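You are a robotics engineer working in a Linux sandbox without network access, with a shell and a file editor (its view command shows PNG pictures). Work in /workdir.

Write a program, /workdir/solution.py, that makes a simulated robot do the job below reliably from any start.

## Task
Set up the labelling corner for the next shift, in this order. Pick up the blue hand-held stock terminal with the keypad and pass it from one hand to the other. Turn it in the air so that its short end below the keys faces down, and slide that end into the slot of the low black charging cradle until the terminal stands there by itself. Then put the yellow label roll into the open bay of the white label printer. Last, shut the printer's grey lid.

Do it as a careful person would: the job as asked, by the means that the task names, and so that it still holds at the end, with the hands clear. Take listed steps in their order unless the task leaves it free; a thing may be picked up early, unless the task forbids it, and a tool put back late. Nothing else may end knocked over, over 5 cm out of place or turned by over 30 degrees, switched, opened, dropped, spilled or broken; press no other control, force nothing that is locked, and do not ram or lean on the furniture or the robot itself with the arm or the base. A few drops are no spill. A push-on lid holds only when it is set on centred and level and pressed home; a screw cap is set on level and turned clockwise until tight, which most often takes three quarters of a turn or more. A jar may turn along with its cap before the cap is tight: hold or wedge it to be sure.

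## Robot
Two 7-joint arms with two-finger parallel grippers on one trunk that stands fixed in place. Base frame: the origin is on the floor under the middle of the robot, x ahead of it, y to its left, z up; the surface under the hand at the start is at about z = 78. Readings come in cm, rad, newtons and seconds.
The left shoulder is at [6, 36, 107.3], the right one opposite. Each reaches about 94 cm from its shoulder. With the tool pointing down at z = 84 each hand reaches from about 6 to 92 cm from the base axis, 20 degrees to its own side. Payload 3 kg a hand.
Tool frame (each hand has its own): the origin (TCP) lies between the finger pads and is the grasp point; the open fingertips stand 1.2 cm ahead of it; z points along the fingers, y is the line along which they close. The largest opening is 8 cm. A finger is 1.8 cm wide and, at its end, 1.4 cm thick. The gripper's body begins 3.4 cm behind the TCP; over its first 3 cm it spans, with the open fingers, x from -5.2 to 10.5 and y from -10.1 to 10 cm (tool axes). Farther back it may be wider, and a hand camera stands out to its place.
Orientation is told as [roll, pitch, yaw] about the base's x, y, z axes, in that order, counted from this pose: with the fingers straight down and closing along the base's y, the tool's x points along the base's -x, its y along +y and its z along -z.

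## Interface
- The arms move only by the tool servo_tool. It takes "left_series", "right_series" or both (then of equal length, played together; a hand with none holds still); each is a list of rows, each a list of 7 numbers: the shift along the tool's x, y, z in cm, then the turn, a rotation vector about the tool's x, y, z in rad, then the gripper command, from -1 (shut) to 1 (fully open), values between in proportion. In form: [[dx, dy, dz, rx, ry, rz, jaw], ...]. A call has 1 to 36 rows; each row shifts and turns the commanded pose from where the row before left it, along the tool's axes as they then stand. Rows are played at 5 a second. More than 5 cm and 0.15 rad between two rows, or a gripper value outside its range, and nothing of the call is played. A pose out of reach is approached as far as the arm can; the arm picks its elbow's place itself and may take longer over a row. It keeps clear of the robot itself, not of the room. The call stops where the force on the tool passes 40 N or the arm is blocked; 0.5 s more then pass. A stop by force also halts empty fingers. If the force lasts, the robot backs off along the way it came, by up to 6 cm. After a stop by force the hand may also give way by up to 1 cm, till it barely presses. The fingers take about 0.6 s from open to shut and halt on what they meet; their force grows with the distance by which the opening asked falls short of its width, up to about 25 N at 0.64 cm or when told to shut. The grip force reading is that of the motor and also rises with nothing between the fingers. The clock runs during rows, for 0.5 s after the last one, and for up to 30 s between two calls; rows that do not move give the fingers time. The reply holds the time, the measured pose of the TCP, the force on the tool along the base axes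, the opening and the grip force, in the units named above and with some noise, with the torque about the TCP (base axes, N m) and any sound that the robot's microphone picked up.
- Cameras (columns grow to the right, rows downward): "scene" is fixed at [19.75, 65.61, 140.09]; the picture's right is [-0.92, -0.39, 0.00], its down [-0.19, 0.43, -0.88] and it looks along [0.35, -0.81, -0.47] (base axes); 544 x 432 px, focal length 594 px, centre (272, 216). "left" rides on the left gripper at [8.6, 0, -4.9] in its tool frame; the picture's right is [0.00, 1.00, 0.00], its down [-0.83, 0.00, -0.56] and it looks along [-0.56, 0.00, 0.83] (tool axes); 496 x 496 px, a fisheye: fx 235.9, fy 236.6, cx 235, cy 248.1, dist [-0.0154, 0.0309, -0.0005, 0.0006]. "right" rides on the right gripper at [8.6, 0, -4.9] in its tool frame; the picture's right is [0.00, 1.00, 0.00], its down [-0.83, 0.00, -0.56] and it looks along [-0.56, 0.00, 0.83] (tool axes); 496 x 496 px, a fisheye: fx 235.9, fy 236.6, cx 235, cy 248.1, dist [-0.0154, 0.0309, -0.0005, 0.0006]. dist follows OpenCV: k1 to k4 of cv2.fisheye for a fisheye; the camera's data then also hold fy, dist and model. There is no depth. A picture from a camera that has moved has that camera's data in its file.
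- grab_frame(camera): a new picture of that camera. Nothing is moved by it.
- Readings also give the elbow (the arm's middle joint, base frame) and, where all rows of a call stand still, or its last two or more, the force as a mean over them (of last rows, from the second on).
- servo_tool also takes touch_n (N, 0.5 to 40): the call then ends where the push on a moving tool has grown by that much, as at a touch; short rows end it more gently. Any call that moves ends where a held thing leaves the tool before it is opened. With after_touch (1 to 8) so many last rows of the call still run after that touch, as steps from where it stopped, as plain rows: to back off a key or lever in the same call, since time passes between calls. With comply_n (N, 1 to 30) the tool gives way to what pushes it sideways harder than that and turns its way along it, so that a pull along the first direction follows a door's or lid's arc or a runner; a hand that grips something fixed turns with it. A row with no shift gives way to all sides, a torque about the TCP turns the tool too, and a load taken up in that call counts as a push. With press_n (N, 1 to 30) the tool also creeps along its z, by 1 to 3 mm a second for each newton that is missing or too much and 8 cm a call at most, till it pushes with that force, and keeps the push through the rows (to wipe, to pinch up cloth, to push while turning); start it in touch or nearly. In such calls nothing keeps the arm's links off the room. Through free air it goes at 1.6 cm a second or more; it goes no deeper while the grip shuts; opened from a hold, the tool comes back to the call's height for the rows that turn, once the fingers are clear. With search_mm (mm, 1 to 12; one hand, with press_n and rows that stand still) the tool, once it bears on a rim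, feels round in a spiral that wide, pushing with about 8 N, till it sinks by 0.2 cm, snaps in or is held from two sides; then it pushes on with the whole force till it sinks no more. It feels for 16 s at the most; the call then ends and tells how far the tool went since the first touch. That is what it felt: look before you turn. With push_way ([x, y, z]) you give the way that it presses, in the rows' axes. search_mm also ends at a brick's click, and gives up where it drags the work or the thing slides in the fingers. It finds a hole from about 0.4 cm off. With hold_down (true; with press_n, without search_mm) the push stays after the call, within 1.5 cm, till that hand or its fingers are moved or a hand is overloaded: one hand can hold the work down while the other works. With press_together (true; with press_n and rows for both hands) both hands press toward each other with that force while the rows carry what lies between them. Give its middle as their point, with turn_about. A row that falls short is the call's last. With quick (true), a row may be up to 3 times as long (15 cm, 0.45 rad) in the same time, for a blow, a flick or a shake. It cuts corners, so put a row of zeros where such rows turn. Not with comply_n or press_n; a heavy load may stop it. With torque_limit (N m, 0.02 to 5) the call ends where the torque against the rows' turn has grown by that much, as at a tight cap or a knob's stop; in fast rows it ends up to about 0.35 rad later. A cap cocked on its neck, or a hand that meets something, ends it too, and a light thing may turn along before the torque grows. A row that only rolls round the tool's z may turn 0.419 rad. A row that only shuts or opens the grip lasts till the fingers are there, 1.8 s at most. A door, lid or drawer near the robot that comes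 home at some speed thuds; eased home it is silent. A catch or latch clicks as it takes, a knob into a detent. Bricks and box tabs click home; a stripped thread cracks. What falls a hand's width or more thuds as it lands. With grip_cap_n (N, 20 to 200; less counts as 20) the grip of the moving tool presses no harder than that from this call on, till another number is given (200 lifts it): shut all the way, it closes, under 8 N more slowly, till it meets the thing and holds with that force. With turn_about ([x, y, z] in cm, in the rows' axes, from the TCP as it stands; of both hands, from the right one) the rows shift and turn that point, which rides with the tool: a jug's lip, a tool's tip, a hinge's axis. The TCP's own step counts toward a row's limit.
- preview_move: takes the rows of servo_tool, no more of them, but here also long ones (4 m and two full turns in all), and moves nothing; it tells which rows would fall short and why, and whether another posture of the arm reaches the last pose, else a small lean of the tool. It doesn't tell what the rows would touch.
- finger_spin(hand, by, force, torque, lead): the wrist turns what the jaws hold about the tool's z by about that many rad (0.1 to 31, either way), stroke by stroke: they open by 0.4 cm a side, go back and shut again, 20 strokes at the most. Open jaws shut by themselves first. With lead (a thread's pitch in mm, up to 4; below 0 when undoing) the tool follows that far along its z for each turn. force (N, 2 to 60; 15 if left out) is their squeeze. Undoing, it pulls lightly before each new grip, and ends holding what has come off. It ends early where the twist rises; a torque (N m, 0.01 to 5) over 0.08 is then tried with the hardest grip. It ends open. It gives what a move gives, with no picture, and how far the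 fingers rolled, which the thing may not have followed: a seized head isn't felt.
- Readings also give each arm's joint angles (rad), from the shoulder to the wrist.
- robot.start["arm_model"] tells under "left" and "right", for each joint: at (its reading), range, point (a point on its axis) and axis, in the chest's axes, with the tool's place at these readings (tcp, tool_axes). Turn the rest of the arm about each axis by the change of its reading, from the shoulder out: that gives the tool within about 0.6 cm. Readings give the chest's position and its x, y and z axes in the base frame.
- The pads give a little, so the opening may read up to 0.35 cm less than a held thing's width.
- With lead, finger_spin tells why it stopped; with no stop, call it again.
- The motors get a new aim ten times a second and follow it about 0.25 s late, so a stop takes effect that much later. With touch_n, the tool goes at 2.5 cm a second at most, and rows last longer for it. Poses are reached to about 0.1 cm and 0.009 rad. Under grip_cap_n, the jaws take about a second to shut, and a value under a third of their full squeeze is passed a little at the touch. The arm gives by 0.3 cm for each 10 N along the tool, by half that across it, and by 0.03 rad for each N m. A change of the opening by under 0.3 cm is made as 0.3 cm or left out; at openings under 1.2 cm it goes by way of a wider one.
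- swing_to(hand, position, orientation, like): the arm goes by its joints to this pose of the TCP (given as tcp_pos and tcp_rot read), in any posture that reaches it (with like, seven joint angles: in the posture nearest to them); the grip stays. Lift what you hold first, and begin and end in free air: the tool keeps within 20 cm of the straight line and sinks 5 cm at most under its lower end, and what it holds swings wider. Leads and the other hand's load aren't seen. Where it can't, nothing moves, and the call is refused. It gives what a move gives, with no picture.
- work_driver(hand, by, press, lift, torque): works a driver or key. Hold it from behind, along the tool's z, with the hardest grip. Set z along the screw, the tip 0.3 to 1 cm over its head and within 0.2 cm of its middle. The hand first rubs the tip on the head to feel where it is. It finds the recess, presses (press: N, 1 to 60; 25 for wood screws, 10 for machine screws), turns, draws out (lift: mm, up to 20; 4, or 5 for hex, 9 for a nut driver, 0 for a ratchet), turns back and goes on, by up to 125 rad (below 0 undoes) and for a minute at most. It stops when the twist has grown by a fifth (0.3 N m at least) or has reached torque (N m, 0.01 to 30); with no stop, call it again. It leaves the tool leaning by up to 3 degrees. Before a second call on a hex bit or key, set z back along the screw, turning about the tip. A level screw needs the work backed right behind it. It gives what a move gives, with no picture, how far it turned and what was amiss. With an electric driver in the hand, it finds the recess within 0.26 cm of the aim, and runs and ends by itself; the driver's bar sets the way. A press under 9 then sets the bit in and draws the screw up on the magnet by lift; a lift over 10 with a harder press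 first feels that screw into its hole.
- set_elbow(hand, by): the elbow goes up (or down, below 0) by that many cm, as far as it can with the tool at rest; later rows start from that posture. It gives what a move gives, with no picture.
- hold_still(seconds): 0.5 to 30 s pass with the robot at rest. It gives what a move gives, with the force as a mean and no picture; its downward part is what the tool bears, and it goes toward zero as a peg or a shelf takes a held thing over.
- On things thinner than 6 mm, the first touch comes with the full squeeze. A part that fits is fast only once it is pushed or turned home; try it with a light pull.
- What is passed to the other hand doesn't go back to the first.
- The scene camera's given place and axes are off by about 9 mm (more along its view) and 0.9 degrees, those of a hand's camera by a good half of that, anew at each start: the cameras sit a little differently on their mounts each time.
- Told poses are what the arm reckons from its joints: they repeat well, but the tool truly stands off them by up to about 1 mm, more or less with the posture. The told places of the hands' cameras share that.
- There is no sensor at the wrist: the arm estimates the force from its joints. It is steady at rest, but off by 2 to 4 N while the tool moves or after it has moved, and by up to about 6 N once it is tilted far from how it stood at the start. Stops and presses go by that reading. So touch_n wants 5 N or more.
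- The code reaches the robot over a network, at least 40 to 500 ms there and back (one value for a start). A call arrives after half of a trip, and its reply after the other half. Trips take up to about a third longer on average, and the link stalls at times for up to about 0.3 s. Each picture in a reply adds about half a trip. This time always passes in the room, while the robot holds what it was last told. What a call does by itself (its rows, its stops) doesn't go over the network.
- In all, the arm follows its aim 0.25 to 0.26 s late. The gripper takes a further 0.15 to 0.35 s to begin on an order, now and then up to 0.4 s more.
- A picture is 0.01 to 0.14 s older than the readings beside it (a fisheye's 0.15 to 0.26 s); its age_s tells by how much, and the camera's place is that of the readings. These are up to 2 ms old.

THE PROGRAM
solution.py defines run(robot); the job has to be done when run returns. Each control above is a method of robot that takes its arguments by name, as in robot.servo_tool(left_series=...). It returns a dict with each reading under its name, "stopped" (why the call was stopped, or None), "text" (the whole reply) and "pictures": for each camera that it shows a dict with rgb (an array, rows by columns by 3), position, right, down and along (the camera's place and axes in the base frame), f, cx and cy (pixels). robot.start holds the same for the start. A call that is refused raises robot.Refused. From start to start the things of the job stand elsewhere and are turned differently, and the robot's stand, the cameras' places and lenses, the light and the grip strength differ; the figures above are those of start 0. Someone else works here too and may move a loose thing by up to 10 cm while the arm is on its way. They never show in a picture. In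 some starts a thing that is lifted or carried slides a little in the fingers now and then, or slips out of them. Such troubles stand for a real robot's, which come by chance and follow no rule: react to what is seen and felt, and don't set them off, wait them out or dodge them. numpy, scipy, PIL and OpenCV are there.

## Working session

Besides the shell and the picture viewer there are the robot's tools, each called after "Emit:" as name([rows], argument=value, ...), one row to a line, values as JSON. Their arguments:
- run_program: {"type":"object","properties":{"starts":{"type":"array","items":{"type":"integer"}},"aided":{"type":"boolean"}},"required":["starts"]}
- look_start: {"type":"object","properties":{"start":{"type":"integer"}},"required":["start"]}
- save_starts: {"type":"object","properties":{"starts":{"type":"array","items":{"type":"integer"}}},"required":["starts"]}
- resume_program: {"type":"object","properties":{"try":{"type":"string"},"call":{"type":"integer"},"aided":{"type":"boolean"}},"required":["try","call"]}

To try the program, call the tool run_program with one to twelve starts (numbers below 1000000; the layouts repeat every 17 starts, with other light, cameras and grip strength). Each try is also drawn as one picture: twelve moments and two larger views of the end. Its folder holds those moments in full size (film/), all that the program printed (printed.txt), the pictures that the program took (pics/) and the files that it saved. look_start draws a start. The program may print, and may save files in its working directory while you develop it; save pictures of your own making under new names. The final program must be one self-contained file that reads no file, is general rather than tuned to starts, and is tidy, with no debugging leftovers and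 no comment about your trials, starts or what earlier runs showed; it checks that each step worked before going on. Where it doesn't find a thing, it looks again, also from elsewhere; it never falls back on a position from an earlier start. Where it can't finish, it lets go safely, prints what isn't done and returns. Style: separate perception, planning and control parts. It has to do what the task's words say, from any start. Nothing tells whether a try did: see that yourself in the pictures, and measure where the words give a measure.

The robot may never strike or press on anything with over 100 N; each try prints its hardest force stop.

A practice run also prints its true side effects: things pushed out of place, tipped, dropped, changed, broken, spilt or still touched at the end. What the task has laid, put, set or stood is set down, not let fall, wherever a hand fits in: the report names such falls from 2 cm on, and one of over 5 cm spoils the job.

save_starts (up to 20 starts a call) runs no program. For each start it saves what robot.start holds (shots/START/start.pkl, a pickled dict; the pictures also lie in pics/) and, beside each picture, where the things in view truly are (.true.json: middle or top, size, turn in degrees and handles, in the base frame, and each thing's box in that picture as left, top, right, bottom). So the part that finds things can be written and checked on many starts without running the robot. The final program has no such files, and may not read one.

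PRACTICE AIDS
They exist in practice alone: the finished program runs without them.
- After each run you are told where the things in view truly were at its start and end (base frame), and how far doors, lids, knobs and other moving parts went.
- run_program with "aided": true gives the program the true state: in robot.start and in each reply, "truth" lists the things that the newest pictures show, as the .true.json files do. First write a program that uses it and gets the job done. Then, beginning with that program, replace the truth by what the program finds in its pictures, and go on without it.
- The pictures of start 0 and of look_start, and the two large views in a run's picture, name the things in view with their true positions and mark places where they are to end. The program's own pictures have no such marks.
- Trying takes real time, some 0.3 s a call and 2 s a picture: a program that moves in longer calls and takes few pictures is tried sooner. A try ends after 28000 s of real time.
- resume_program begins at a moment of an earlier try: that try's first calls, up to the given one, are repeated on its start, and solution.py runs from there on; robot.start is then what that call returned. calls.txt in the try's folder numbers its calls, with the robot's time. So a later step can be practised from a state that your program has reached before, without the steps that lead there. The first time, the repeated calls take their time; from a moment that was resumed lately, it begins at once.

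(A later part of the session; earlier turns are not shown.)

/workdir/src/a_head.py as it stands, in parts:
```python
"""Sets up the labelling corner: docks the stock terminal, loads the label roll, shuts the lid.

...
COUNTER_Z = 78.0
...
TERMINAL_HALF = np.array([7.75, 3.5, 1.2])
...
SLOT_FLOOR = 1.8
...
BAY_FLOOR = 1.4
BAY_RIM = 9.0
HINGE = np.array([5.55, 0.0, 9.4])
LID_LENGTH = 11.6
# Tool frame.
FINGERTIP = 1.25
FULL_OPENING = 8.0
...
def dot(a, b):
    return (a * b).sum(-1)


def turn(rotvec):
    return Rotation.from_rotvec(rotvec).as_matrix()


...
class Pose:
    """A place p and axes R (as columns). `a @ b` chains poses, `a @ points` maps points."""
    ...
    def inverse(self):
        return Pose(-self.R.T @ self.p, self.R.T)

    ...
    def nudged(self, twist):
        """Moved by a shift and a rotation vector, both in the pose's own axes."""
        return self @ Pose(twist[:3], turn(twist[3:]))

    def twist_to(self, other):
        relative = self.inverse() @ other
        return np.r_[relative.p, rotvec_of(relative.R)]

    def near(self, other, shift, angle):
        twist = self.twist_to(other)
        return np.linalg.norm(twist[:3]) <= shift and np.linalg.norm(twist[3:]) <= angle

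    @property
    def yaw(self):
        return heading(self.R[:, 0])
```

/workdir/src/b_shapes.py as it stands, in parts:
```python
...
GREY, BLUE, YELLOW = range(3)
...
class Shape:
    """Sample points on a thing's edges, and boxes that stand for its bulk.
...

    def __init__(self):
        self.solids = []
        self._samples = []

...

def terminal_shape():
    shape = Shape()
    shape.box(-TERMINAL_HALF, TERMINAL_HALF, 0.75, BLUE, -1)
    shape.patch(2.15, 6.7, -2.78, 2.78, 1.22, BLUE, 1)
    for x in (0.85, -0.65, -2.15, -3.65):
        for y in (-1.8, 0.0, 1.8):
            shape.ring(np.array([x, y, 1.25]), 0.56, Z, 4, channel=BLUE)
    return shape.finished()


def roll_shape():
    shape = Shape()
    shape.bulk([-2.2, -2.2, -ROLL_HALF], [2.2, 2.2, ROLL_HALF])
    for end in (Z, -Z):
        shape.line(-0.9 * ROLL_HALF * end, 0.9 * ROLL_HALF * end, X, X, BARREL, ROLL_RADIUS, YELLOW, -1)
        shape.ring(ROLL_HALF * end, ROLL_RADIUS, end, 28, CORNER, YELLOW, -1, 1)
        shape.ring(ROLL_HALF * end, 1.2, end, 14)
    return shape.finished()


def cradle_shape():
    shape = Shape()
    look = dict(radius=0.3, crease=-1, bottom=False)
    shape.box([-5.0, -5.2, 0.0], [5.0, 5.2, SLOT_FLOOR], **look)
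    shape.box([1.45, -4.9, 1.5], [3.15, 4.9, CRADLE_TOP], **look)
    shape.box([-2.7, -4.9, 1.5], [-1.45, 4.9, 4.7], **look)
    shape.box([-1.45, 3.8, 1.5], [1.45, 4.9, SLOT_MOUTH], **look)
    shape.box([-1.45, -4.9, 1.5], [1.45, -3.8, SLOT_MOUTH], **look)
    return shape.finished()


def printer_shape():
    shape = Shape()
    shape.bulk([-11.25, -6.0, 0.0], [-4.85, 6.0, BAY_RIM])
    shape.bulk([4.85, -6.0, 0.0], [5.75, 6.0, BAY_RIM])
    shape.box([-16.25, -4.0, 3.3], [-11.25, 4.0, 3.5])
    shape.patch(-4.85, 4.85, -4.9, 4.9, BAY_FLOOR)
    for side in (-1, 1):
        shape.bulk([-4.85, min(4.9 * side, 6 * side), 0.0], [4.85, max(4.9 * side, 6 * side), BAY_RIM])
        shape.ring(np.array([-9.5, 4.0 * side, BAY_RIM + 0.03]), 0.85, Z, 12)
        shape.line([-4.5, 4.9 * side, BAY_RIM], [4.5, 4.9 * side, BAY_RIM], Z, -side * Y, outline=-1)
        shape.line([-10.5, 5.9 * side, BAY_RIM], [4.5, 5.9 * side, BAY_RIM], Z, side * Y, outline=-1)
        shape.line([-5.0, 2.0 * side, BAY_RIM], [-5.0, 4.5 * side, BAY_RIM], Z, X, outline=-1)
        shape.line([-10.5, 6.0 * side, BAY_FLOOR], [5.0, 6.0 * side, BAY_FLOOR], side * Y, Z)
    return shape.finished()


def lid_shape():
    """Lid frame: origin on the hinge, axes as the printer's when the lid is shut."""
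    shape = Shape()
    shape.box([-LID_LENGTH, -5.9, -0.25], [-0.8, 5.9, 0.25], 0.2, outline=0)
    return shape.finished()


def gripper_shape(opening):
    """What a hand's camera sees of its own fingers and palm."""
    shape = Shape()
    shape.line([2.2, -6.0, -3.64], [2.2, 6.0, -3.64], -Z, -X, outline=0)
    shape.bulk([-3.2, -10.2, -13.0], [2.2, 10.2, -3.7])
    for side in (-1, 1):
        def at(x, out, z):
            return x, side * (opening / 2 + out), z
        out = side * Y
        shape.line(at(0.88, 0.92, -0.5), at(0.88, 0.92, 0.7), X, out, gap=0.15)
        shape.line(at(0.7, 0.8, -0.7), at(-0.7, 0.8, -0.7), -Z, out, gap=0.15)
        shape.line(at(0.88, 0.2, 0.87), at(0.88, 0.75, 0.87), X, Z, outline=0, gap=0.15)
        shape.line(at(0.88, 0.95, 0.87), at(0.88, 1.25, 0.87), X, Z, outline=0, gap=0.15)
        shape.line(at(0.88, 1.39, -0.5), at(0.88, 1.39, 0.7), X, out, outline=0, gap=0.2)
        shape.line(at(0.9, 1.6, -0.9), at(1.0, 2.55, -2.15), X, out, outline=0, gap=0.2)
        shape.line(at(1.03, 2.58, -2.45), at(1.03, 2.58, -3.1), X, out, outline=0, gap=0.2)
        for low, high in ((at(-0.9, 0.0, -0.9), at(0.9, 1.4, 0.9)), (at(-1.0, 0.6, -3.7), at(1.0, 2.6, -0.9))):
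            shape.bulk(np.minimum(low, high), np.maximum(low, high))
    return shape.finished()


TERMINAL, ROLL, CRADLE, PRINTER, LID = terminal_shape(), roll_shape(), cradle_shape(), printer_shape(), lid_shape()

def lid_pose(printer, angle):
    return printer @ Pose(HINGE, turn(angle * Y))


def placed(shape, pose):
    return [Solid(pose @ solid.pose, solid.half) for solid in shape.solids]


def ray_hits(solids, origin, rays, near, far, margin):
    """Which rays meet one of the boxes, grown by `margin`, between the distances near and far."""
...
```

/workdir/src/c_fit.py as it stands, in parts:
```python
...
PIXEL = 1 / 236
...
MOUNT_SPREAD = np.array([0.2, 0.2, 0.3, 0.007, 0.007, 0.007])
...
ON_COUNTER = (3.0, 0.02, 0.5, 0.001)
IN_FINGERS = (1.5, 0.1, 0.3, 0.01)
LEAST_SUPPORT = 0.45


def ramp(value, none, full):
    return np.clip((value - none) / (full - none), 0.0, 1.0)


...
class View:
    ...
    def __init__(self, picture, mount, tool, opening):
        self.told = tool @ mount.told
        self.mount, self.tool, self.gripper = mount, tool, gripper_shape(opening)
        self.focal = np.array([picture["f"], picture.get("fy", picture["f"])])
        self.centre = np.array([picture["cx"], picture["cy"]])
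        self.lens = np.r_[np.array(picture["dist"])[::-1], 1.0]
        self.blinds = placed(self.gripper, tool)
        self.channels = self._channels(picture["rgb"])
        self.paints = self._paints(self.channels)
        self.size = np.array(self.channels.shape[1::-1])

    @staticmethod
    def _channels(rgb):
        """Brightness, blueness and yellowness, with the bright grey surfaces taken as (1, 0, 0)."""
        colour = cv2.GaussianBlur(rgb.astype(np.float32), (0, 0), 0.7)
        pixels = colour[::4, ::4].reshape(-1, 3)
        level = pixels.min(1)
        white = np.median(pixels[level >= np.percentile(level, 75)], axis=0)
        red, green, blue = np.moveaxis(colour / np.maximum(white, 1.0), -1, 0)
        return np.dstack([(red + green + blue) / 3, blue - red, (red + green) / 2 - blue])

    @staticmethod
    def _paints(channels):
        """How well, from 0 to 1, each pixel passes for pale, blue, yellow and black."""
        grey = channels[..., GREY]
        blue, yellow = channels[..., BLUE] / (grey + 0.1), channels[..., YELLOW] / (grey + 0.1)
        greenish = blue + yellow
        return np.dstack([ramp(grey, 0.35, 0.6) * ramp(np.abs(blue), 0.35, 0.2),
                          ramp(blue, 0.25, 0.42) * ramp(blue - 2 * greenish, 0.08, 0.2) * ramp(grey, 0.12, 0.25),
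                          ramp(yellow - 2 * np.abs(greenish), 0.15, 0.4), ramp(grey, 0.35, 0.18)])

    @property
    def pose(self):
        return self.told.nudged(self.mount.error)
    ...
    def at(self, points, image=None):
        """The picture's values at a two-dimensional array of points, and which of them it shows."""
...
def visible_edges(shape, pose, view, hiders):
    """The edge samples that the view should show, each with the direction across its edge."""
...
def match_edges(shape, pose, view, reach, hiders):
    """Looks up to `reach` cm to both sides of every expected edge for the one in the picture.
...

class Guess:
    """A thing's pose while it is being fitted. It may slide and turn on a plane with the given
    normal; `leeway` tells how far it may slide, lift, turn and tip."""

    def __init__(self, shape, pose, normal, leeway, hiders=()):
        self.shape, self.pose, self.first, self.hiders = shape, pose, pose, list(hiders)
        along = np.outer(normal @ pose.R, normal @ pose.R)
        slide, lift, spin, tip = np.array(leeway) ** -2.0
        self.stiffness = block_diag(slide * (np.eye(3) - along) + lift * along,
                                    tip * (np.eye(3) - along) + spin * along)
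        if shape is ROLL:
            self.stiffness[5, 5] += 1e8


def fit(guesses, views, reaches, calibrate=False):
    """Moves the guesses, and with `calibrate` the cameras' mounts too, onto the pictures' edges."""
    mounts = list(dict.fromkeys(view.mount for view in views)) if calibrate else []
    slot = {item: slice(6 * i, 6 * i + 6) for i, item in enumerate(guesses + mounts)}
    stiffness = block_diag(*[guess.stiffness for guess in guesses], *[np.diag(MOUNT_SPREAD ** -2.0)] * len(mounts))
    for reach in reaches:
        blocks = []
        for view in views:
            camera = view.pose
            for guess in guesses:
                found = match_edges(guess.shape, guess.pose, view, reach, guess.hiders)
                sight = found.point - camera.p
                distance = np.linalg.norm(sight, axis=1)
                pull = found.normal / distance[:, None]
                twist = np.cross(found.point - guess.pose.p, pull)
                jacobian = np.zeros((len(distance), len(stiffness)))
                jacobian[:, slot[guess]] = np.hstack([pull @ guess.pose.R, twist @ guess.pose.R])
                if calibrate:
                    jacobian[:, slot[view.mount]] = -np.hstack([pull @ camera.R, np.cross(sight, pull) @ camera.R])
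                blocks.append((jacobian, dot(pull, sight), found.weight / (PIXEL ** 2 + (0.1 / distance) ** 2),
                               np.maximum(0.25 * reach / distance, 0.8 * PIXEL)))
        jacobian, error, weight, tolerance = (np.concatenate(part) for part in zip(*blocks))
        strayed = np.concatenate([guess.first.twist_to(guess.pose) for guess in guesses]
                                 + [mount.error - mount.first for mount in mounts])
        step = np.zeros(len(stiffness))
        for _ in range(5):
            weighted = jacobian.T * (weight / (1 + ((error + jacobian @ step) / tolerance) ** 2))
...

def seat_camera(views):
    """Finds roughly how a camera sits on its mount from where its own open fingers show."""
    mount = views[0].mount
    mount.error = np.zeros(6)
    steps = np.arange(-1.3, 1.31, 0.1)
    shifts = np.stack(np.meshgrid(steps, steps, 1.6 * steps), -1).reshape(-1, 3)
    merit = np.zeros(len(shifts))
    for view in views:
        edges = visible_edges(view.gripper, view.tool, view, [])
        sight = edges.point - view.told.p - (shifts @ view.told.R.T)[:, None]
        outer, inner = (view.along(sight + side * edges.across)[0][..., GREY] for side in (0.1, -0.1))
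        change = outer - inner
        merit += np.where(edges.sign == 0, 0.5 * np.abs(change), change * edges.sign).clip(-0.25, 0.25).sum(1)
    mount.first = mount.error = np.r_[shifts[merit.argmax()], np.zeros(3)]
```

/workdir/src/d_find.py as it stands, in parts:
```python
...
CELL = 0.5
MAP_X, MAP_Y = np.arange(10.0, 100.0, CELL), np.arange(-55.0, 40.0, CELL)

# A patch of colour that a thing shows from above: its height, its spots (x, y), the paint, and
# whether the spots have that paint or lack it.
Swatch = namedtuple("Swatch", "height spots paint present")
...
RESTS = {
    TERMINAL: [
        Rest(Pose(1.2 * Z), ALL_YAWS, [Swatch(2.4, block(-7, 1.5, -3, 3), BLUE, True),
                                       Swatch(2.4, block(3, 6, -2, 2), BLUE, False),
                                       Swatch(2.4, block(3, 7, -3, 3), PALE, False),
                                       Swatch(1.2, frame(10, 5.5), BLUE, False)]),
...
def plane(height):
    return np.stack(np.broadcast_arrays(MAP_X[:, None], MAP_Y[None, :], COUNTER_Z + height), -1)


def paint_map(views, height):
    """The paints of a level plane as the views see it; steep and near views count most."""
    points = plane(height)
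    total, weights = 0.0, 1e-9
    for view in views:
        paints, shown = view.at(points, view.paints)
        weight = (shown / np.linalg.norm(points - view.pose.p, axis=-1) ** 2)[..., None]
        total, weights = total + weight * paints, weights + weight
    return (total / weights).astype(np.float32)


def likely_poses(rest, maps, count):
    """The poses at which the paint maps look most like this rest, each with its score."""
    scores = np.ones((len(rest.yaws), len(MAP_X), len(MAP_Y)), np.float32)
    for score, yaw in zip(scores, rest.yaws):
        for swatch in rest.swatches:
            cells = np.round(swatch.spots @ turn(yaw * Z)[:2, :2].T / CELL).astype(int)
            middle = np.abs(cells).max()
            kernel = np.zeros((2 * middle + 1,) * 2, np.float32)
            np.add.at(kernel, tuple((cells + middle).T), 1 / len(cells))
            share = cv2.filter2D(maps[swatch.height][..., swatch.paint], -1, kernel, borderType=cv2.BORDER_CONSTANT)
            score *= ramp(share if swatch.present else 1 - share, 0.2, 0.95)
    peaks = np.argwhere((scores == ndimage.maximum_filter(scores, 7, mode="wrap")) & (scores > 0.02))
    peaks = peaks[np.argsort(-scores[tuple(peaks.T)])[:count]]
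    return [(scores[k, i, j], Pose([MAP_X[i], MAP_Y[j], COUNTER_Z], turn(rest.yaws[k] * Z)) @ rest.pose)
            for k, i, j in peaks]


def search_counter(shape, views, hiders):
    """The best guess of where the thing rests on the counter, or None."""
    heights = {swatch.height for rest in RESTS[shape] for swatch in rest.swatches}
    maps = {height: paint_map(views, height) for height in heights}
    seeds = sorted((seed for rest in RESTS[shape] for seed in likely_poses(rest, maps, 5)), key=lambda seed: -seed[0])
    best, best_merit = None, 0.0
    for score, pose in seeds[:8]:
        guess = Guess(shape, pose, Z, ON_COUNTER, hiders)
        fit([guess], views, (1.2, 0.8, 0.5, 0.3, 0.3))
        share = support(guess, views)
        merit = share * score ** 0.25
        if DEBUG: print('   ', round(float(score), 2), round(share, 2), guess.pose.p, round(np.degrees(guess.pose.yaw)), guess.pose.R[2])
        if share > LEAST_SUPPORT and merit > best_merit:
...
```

```bash
cd /workdir && python - <<'E'
s=open('src/c_fit.py').read()
a=s.index("class Guess:"); b=s.index("def seat_camera")
s=s[:a]+'''class Guess:
    """A thing's pose while it is being fitted to some views.

    It lies on a plane with the given normal; `leeway` tells how far it may slide, lift, turn
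    and tip there. `hiders` are the solids that may stand in front of it.
    """

    def __init__(self, shape, pose, views, normal, leeway, hiders=()):
        self.shape, self.pose, self.first, self.views, self.hiders = shape, pose, pose, views, list(hiders)
        along = np.outer(normal @ pose.R, normal @ pose.R)
        slide, lift, spin, tip = np.array(leeway) ** -2.0
        self.stiffness = block_diag(slide * (np.eye(3) - along) + lift * along,
                                    tip * (np.eye(3) - along) + spin * along)
        if shape is ROLL:
            self.stiffness[5, 5] += 1e8

    def matches(self, reach):
        return [(view, match_edges(self.shape, self.pose, view, reach, self.hiders)) for view in self.views]

    def support(self):
        """The share of the expected edges that the pictures show where the guess has them."""
        seen = expected = 0
        for view, found in self.matches(0.4):
            sight = found.point - view.pose.p
            slack = np.maximum(1.3 * PIXEL * np.linalg.norm(sight, axis=1), 0.15)
            seen += np.sum((np.abs(dot(found.normal, sight)) < slack) * np.minimum(2 * found.weight, 1.0))
            expected += len(found.index)
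        return seen / max(expected, FEWEST_EDGES)

    def fitted(self, reaches=(1.2, 0.8, 0.5, 0.3, 0.3)):
        fit([self], reaches)
        return self


def fit(guesses, reaches, mounts=()):
    """Moves the guesses, and the cameras' mounts where given, onto the pictures' edges."""
    slot = {item: slice(6 * i, 6 * i + 6) for i, item in enumerate([*guesses, *mounts])}
    stiffness = block_diag(*[guess.stiffness for guess in guesses], *[np.diag(MOUNT_SPREAD ** -2.0)] * len(mounts))
    for reach in reaches:
        blocks = []
        for guess in guesses:
            for view, found in guess.matches(reach):
                camera, axes = view.pose, guess.pose.R
                sight = found.point - camera.p
                distance = np.linalg.norm(sight, axis=1)
                pull = found.normal / distance[:, None]
                jacobian = np.zeros((len(distance), len(stiffness)))
                jacobian[:, slot[guess]] = np.hstack([pull @ axes, np.cross(found.point - guess.pose.p, pull) @ axes])
                if view.mount in mounts:
                    jacobian[:, slot[view.mount]] = -np.hstack([pull @ camera.R, np.cross(sight, pull) @ camera.R])
                blocks.append((jacobian, dot(pull, sight), found.weight / (PIXEL ** 2 + (0.1 / distance) ** 2),
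                               np.maximum(0.25 * reach / distance, 0.8 * PIXEL)))
        jacobian, error, weight, tolerance = (np.concatenate(part) for part in zip(*blocks))
        strayed = np.concatenate([guess.first.twist_to(guess.pose) for guess in guesses]
                                 + [mount.error - mount.first for mount in mounts])
        step = np.zeros(len(stiffness))
        for _ in range(5):
            weighted = jacobian.T * (weight / (1 + ((error + jacobian @ step) / tolerance) ** 2))
            step = -np.linalg.solve(weighted @ jacobian + stiffness, weighted @ error + stiffness @ strayed)
        for guess in guesses:
            guess.pose = guess.pose.nudged(step[slot[guess]])
        for mount in mounts:
            mount.error = mount.error + step[slot[mount]]


'''+s[b:]
s=s.replace("LEAST_SUPPORT = 0.45\n","FEWEST_EDGES = 25\n")
a=s.index("    steps = np.arange(-1.3, 1.31, 0.1)")
s=s[:a]+'''    edges = [visible_edges(view.gripper, view.tool, view, []) for view in views]
    best = np.zeros(3)
    for span in (1.4, 0.25):
        steps = np.linspace(-span, span, 15)
        shifts = best + np.stack(np.meshgrid(steps, steps, 1.5 * steps), -1).reshape(-1, 3)
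        merit = 0.0
        for view, edge in zip(views, edges):
            sight = edge.point - view.told.p - (shifts @ view.told.R.T)[:, None]
            outer, inner = (view.along(sight + side * edge.across)[0][..., GREY] for side in (0.12, -0.12))
            change = outer - inner
            merit += np.where(edge.sign == 0, 0.5 * np.abs(change), change * edge.sign).clip(-0.25, 0.25).sum(1)
        best = shifts[merit.argmax()]
    mount.first = mount.error = np.r_[best, np.zeros(3)]


'''
s=s.replace('''        self.paints = self._paints(self.channels)
''','''        self.paints = self._paints(self.channels)
        self.bare = self._bare(self.channels)
''')
s=s.replace('''    @property
    def pose(self):
        return self.told.nudged''','''    @staticmethod
    def _bare(channels):
        """1 where the picture shows a wide, plain, pale surface such as the counter's."""
        level = np.log(channels[..., GREY] + 0.15)
        detail = np.abs(cv2.GaussianBlur(level, (0, 0), 1.2) - cv2.GaussianBlur(level, (0, 0), 2.6))
        grey, blue, _ = np.moveaxis(cv2.GaussianBlur(channels, (0, 0), 1.2), -1, 0)
        plain = (detail < 0.016) & (grey > 0.33) & (np.abs(blue) < 0.16 * (grey + 0.1))
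        brush = cv2.getStructuringElement(cv2.MORPH_ELLIPSE, (13, 13))
        regions, _ = ndimage.label(cv2.morphologyEx(plain.astype(np.uint8), cv2.MORPH_OPEN, brush))
        wide = (np.bincount(regions.ravel()) > 2000)[regions] & (regions > 0)
        return cv2.dilate(wide.astype(np.float32), np.ones((5, 5), np.uint8))

    @property
    def pose(self):
        return self.told.nudged''')
open('src/c_fit.py','w').write(s)

s=open('src/b_shapes.py').read()
s=s.replace('''    def __init__(self):
        self.solids = []
''','''    def __init__(self, name):
        self.name, self.solids = name, []
''')
for f,n in (('terminal_shape():','terminal'),('roll_shape():','label roll'),('cradle_shape():','cradle'),('printer_shape():','printer')):
    s=s.replace(f'{f}\n    shape = Shape()',f'{f}\n    shape = Shape("{n}")')
s=s.replace('shut."""\n    shape = Shape()','shut."""\n    shape = Shape("lid")').replace('palm."""\n    shape = Shape()','palm."""\n    shape = Shape("gripper")')
open('src/b_shapes.py','w').write(s)

s=open('src/d_find.py').read()
a=s.index("def paint_map")
s=s[:a]+'''def paint_map(views, height):
    """The paints of a level plane as the views see it; near views count most."""
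    points = plane(height)
    total, weights = 0.0, 1e-9
    for view in views:
        paints, shown = view.at(points, view.paints)
        weight = (shown / np.linalg.norm(points - view.pose.p, axis=-1) ** 2)[..., None]
        total, weights = total + weight * paints, weights + weight
    return (total / weights).astype(np.float32)


def likely_poses(rest, maps, level):
    """The poses at which the paint maps look most like this rest, each with its score."""
    scores = np.ones((len(rest.yaws), len(MAP_X), len(MAP_Y)), np.float32)
    for score, yaw in zip(scores, rest.yaws):
        for swatch in rest.swatches:
            cells = np.round(swatch.spots @ turn(yaw * Z)[:2, :2].T / CELL).astype(int)
            middle = np.abs(cells).max()
            kernel = np.zeros((2 * middle + 1,) * 2, np.float32)
            np.add.at(kernel, tuple((cells + middle).T), 1 / len(cells))
            share = cv2.filter2D(maps[swatch.height][..., swatch.paint], -1, kernel, borderType=cv2.BORDER_CONSTANT)
            score *= ramp(share if swatch.present else 1 - share, 0.2, 0.95)
    peaks = np.argwhere((scores == ndimage.maximum_filter(scores, 7, mode="wrap")) & (scores > 0.02))
    peaks = peaks[np.argsort(-scores[tuple(peaks.T)])[:6]]
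    return [(scores[k, i, j], Pose([MAP_X[i], MAP_Y[j], COUNTER_Z + level], turn(rest.yaws[k] * Z)) @ rest.pose)
            for k, i, j in peaks]


def search(shape, views, hiders, level=0.0):
    """The best guess of where the thing rests, `level` above the counter, or None."""
    heights = {swatch.height for rest in RESTS[shape] for swatch in rest.swatches}
    maps = {height: paint_map(views, level + height) for height in heights}
    seeds = [seed for rest in RESTS[shape] for seed in likely_poses(rest, maps, level)]
    best, best_merit = None, 0.0
    for score, pose in sorted(seeds, key=lambda seed: -seed[0])[:10]:
        guess = Guess(shape, pose, views, Z, ON_COUNTER, hiders).fitted()
        share = guess.support()
        trace("seed", shape.name, score, share, guess.pose)
        if share > 0.65 * SURE[shape] and share * score ** 0.25 > best_merit:
            best, best_merit = guess, share * score ** 0.25
    return best


def pose_in_hand(shape, view, expected, hiders):
    """Where a held thing is in the tool's frame, or None; it may have slid between the pads."""
    slides = [np.zeros(6)] + [np.array([x, 0, z, 0, angle, 0]) for angle in (0.0, -0.2, 0.2, -0.45, 0.45)
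                              for x, z in ((0, 0), (0, 1.5), (0, -1.5), (1.5, 0), (-1.5, 0), (3, 0), (-3, 0))][1:]
    best, best_share = None, 0.65 * SURE[shape]
    for slide in slides:
        start = view.tool.nudged(slide) @ expected
        guess = Guess(shape, start, [view], view.tool.R[:, 1], IN_FINGERS, hiders).fitted((1.0, 0.6, 0.4, 0.3, 0.2))
        share = guess.support()
        if share > best_share:
            best, best_share = view.tool.inverse() @ guess.pose, share
        if share > SURE[shape]:
            break
    trace("in hand", shape.name, best_share, best and expected.twist_to(best))
    return best


'''
s=s.replace("MAP_X, MAP_Y = np.arange(10.0, 100.0, CELL), np.arange(-55.0, 40.0, CELL)\n","""MAP_X, MAP_Y = np.arange(10.0, 100.0, CELL), np.arange(-55.0, 40.0, CELL)
# The support above which a fit is beyond doubt.
SURE = {TERMINAL: 0.78, ROLL: 0.72, PRINTER: 0.75, CRADLE: 0.62}
""")
open('src/d_find.py','w').write(s)
E
cat > src/e_world.py <<'E'
# ======================================================================================
# Perception: what is known of the counter
# ======================================================================================

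ROOM_ORIGIN = np.array([10.0, -55.0, COUNTER_Z])
ROOM_CELLS = (86, 95, 34)
TALLEST_CLUTTER = 22


class World:
    """The poses of the job's things that stand free, and the room that other things leave."""

    def __init__(self):
        self.poses = {}
        self.lid_angle = LID_OPEN
        self.room = np.full(ROOM_CELLS, 99.0)

    def bodies(self, without=()):
        """The solids of every known thing, by thing."""
        poses = dict(self.poses)
        if PRINTER in poses:
            poses[LID] = lid_pose(poses[PRINTER], self.lid_angle)
        return [placed(shape, pose) for shape, pose in poses.items() if shape not in without]

    def solids(self, without=()):
        return [solid for body in self.bodies(without) for solid in body]

    def guess(self, shape, pose, views):
        return Guess(shape, pose, views, Z, ON_COUNTER, self.solids([shape]))

    def in_sight(self, shape, view):
        edges = visible_edges(shape, self.poses[shape], view, self.solids([shape]))
        return len(edges.index) > FEWEST_EDGES

    def follow(self, shape, views):
        """Refits a thing where it last stood, and tells whether it is surely still there."""
        guess = self.guess(shape, self.poses[shape], views).fitted()
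        share = guess.support()
        trace("follow", shape.name, share, guess.pose)
        if share > SURE[shape]:
            self.poses[shape] = guess.pose
        return share > SURE[shape]

    def find(self, shape, views):
        """Looks for a thing where it last stood, then on the whole counter and on the printer."""
        if shape in self.poses and self.follow(shape, views):
            return True
        for level in (0.0, BAY_RIM) if shape in (TERMINAL, ROLL) else (0.0,):
            guess = search(shape, views, self.solids([shape]), level)
            if guess and (level == 0.0 or self.over_printer(guess.pose.p)):
                self.poses[shape] = guess.pose
                return True
        return False

    def over_printer(self, point):
        if PRINTER not in self.poses:
            return False
        x, y, _ = self.poses[PRINTER].inverse() @ point
        return -12 < x < 6 and abs(y) < 6.5

    def calibrate(self, views):
        """Fits the cameras' mounts and the known things together."""
        guesses = [self.guess(shape, pose, views) for shape, pose in self.poses.items()]
        fit(guesses, (0.8, 0.5, 0.3, 0.3, 0.2), list(dict.fromkeys(view.mount for view in views)))
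        self.poses = {guess.shape: guess.pose for guess in guesses}
        trace("calibrated", *[(guess.shape.name, guess.support(), guess.pose) for guess in guesses])

    def map_clutter(self, views):
        """Whatever keeps the bare counter out of sight, and isn't known, counts as an obstacle."""
        cells = ROOM_ORIGIN + np.moveaxis(np.indices(ROOM_CELLS[:2] + (TALLEST_CLUTTER,)), 0, -1)
        free, looked_at = np.zeros(cells.shape[:3], bool), np.zeros(cells.shape[:2], bool)
        for view in views:
            bare, shown = (part.reshape(free.shape) for part in view.at(cells.reshape(len(cells), -1, 3), view.bare))
            free |= shown & (bare > 0.5)
            sight = cells[:, :, 0].reshape(-1, 3) - view.pose.p
            behind_known = ray_hits(self.solids(), view.pose.p, sight, 0.0, 1.0, 1.5).reshape(looked_at.shape)
            looked_at |= shown[..., 0] & ~behind_known
        past_front_edge = np.cumsum(free[..., 0], axis=0) > 0
        heights = np.cumprod(~free, axis=2).sum(2) * ndimage.binary_opening(
            looked_at & past_front_edge & ~free[..., 0], np.ones((2, 2)))
        taken = np.arange(ROOM_CELLS[2]) < heights[..., None]
        if taken.any():
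            self.room = ndimage.distance_transform_edt(~taken) - ndimage.distance_transform_edt(taken) - 0.5
        trace("clutter", heights)

    def gaps(self, points, without=()):
        """How near the points come to the clutter and to each known thing."""
        gaps = [ndimage.map_coordinates(self.room, (points - ROOM_ORIGIN).T, order=1, mode="nearest").min()]
        for body in self.bodies(without):
            beyond = np.array([np.abs(solid.pose.inverse() @ points) - solid.half for solid in body])
            gaps.append((np.linalg.norm(beyond.clip(0), axis=-1) + beyond.max(-1).clip(None, 0)).min())
        return np.array(gaps)

    def terminal_is_docked(self, views):
        cradle = self.poses[CRADLE]
        for seat in SEATS:
            guess = Guess(TERMINAL, cradle @ seat, views, Z, LEANING, self.solids([TERMINAL])).fitted()
            trace("docked?", guess.support(), (cradle @ seat).twist_to(guess.pose))
            if guess.support() > 0.8 * SURE[TERMINAL] and guess.pose.near(cradle @ seat, 1.0, 0.15):
                self.poses[TERMINAL] = guess.pose
                return True
        return False

    def roll_is_in_bay(self, views):
        printer = self.poses[PRINTER]
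        starts = [Pose([x, y, BAY_FLOOR], turn(yaw * Z)) @ rest.pose for rest in RESTS[ROLL]
                  for yaw in rest.yaws[::4] for x, y in ((0, 0), (1, 1), (1, -1), (-1, 1), (-1, -1))]
        for start in starts:
            guess = self.guess(ROLL, printer @ start, views).fitted()
            inside = np.abs(printer.inverse() @ guess.pose.p)[:2].max() < 2.2
            trace("in bay?", guess.support(), printer.inverse() @ guess.pose)
            if inside and guess.support() > 0.8 * SURE[ROLL]:
                self.poses[ROLL] = guess.pose
                return True
        return False

    def measure_lid(self, views):
        """Takes the lid's angle as the one at which its edges show best."""
        angles = np.radians(np.arange(0.0, 108.0, 1.5))
        printer = self.poses[PRINTER]
        shares = [Guess(LID, lid_pose(printer, angle), views, Z, ON_COUNTER, placed(PRINTER, printer)).support()
                  for angle in angles]
        trace("lid", np.degrees(angles[np.argmax(shares)]), np.array(shares[::4]), max(shares))
        self.lid_angle = angles[np.argmax(shares)]


E
python - <<'E'
s=open('/workdir/src/c_fit.py').read()
s=s.replace("IN_FINGERS = (","LEANING = (0.5, 0.5, 0.05, 0.05)\nIN_FINGERS = (")
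open('/workdir/src/c_fit.py','w').write(s)
s=open('/workdir/src/a_head.py').read()
s=s.replace("LID_LENGTH = 11.6\n","LID_LENGTH = 11.6\nLID_OPEN = np.radians(100)\n")
open('/workdir/src/a_head.py','w').write(s)
s=open('/workdir/src/b_shapes.py').read()
s=s.replace('''def lid_pose(''','''# The docked terminal in the cradle's frame: with its keys to the front, or else to the back.
SEATS = [Pose((SLOT_FLOOR + TERMINAL_HALF[0]) * Z, np.column_stack([Z, side * Y, -side * X])) for side in (1, -1)]


def lid_pose(''').replace("lid_shape()\n\n\n# The docked","lid_shape()\n# The docked")
open('/workdir/src/b_shapes.py','w').write(s)
E
```

```text
(no output)
```

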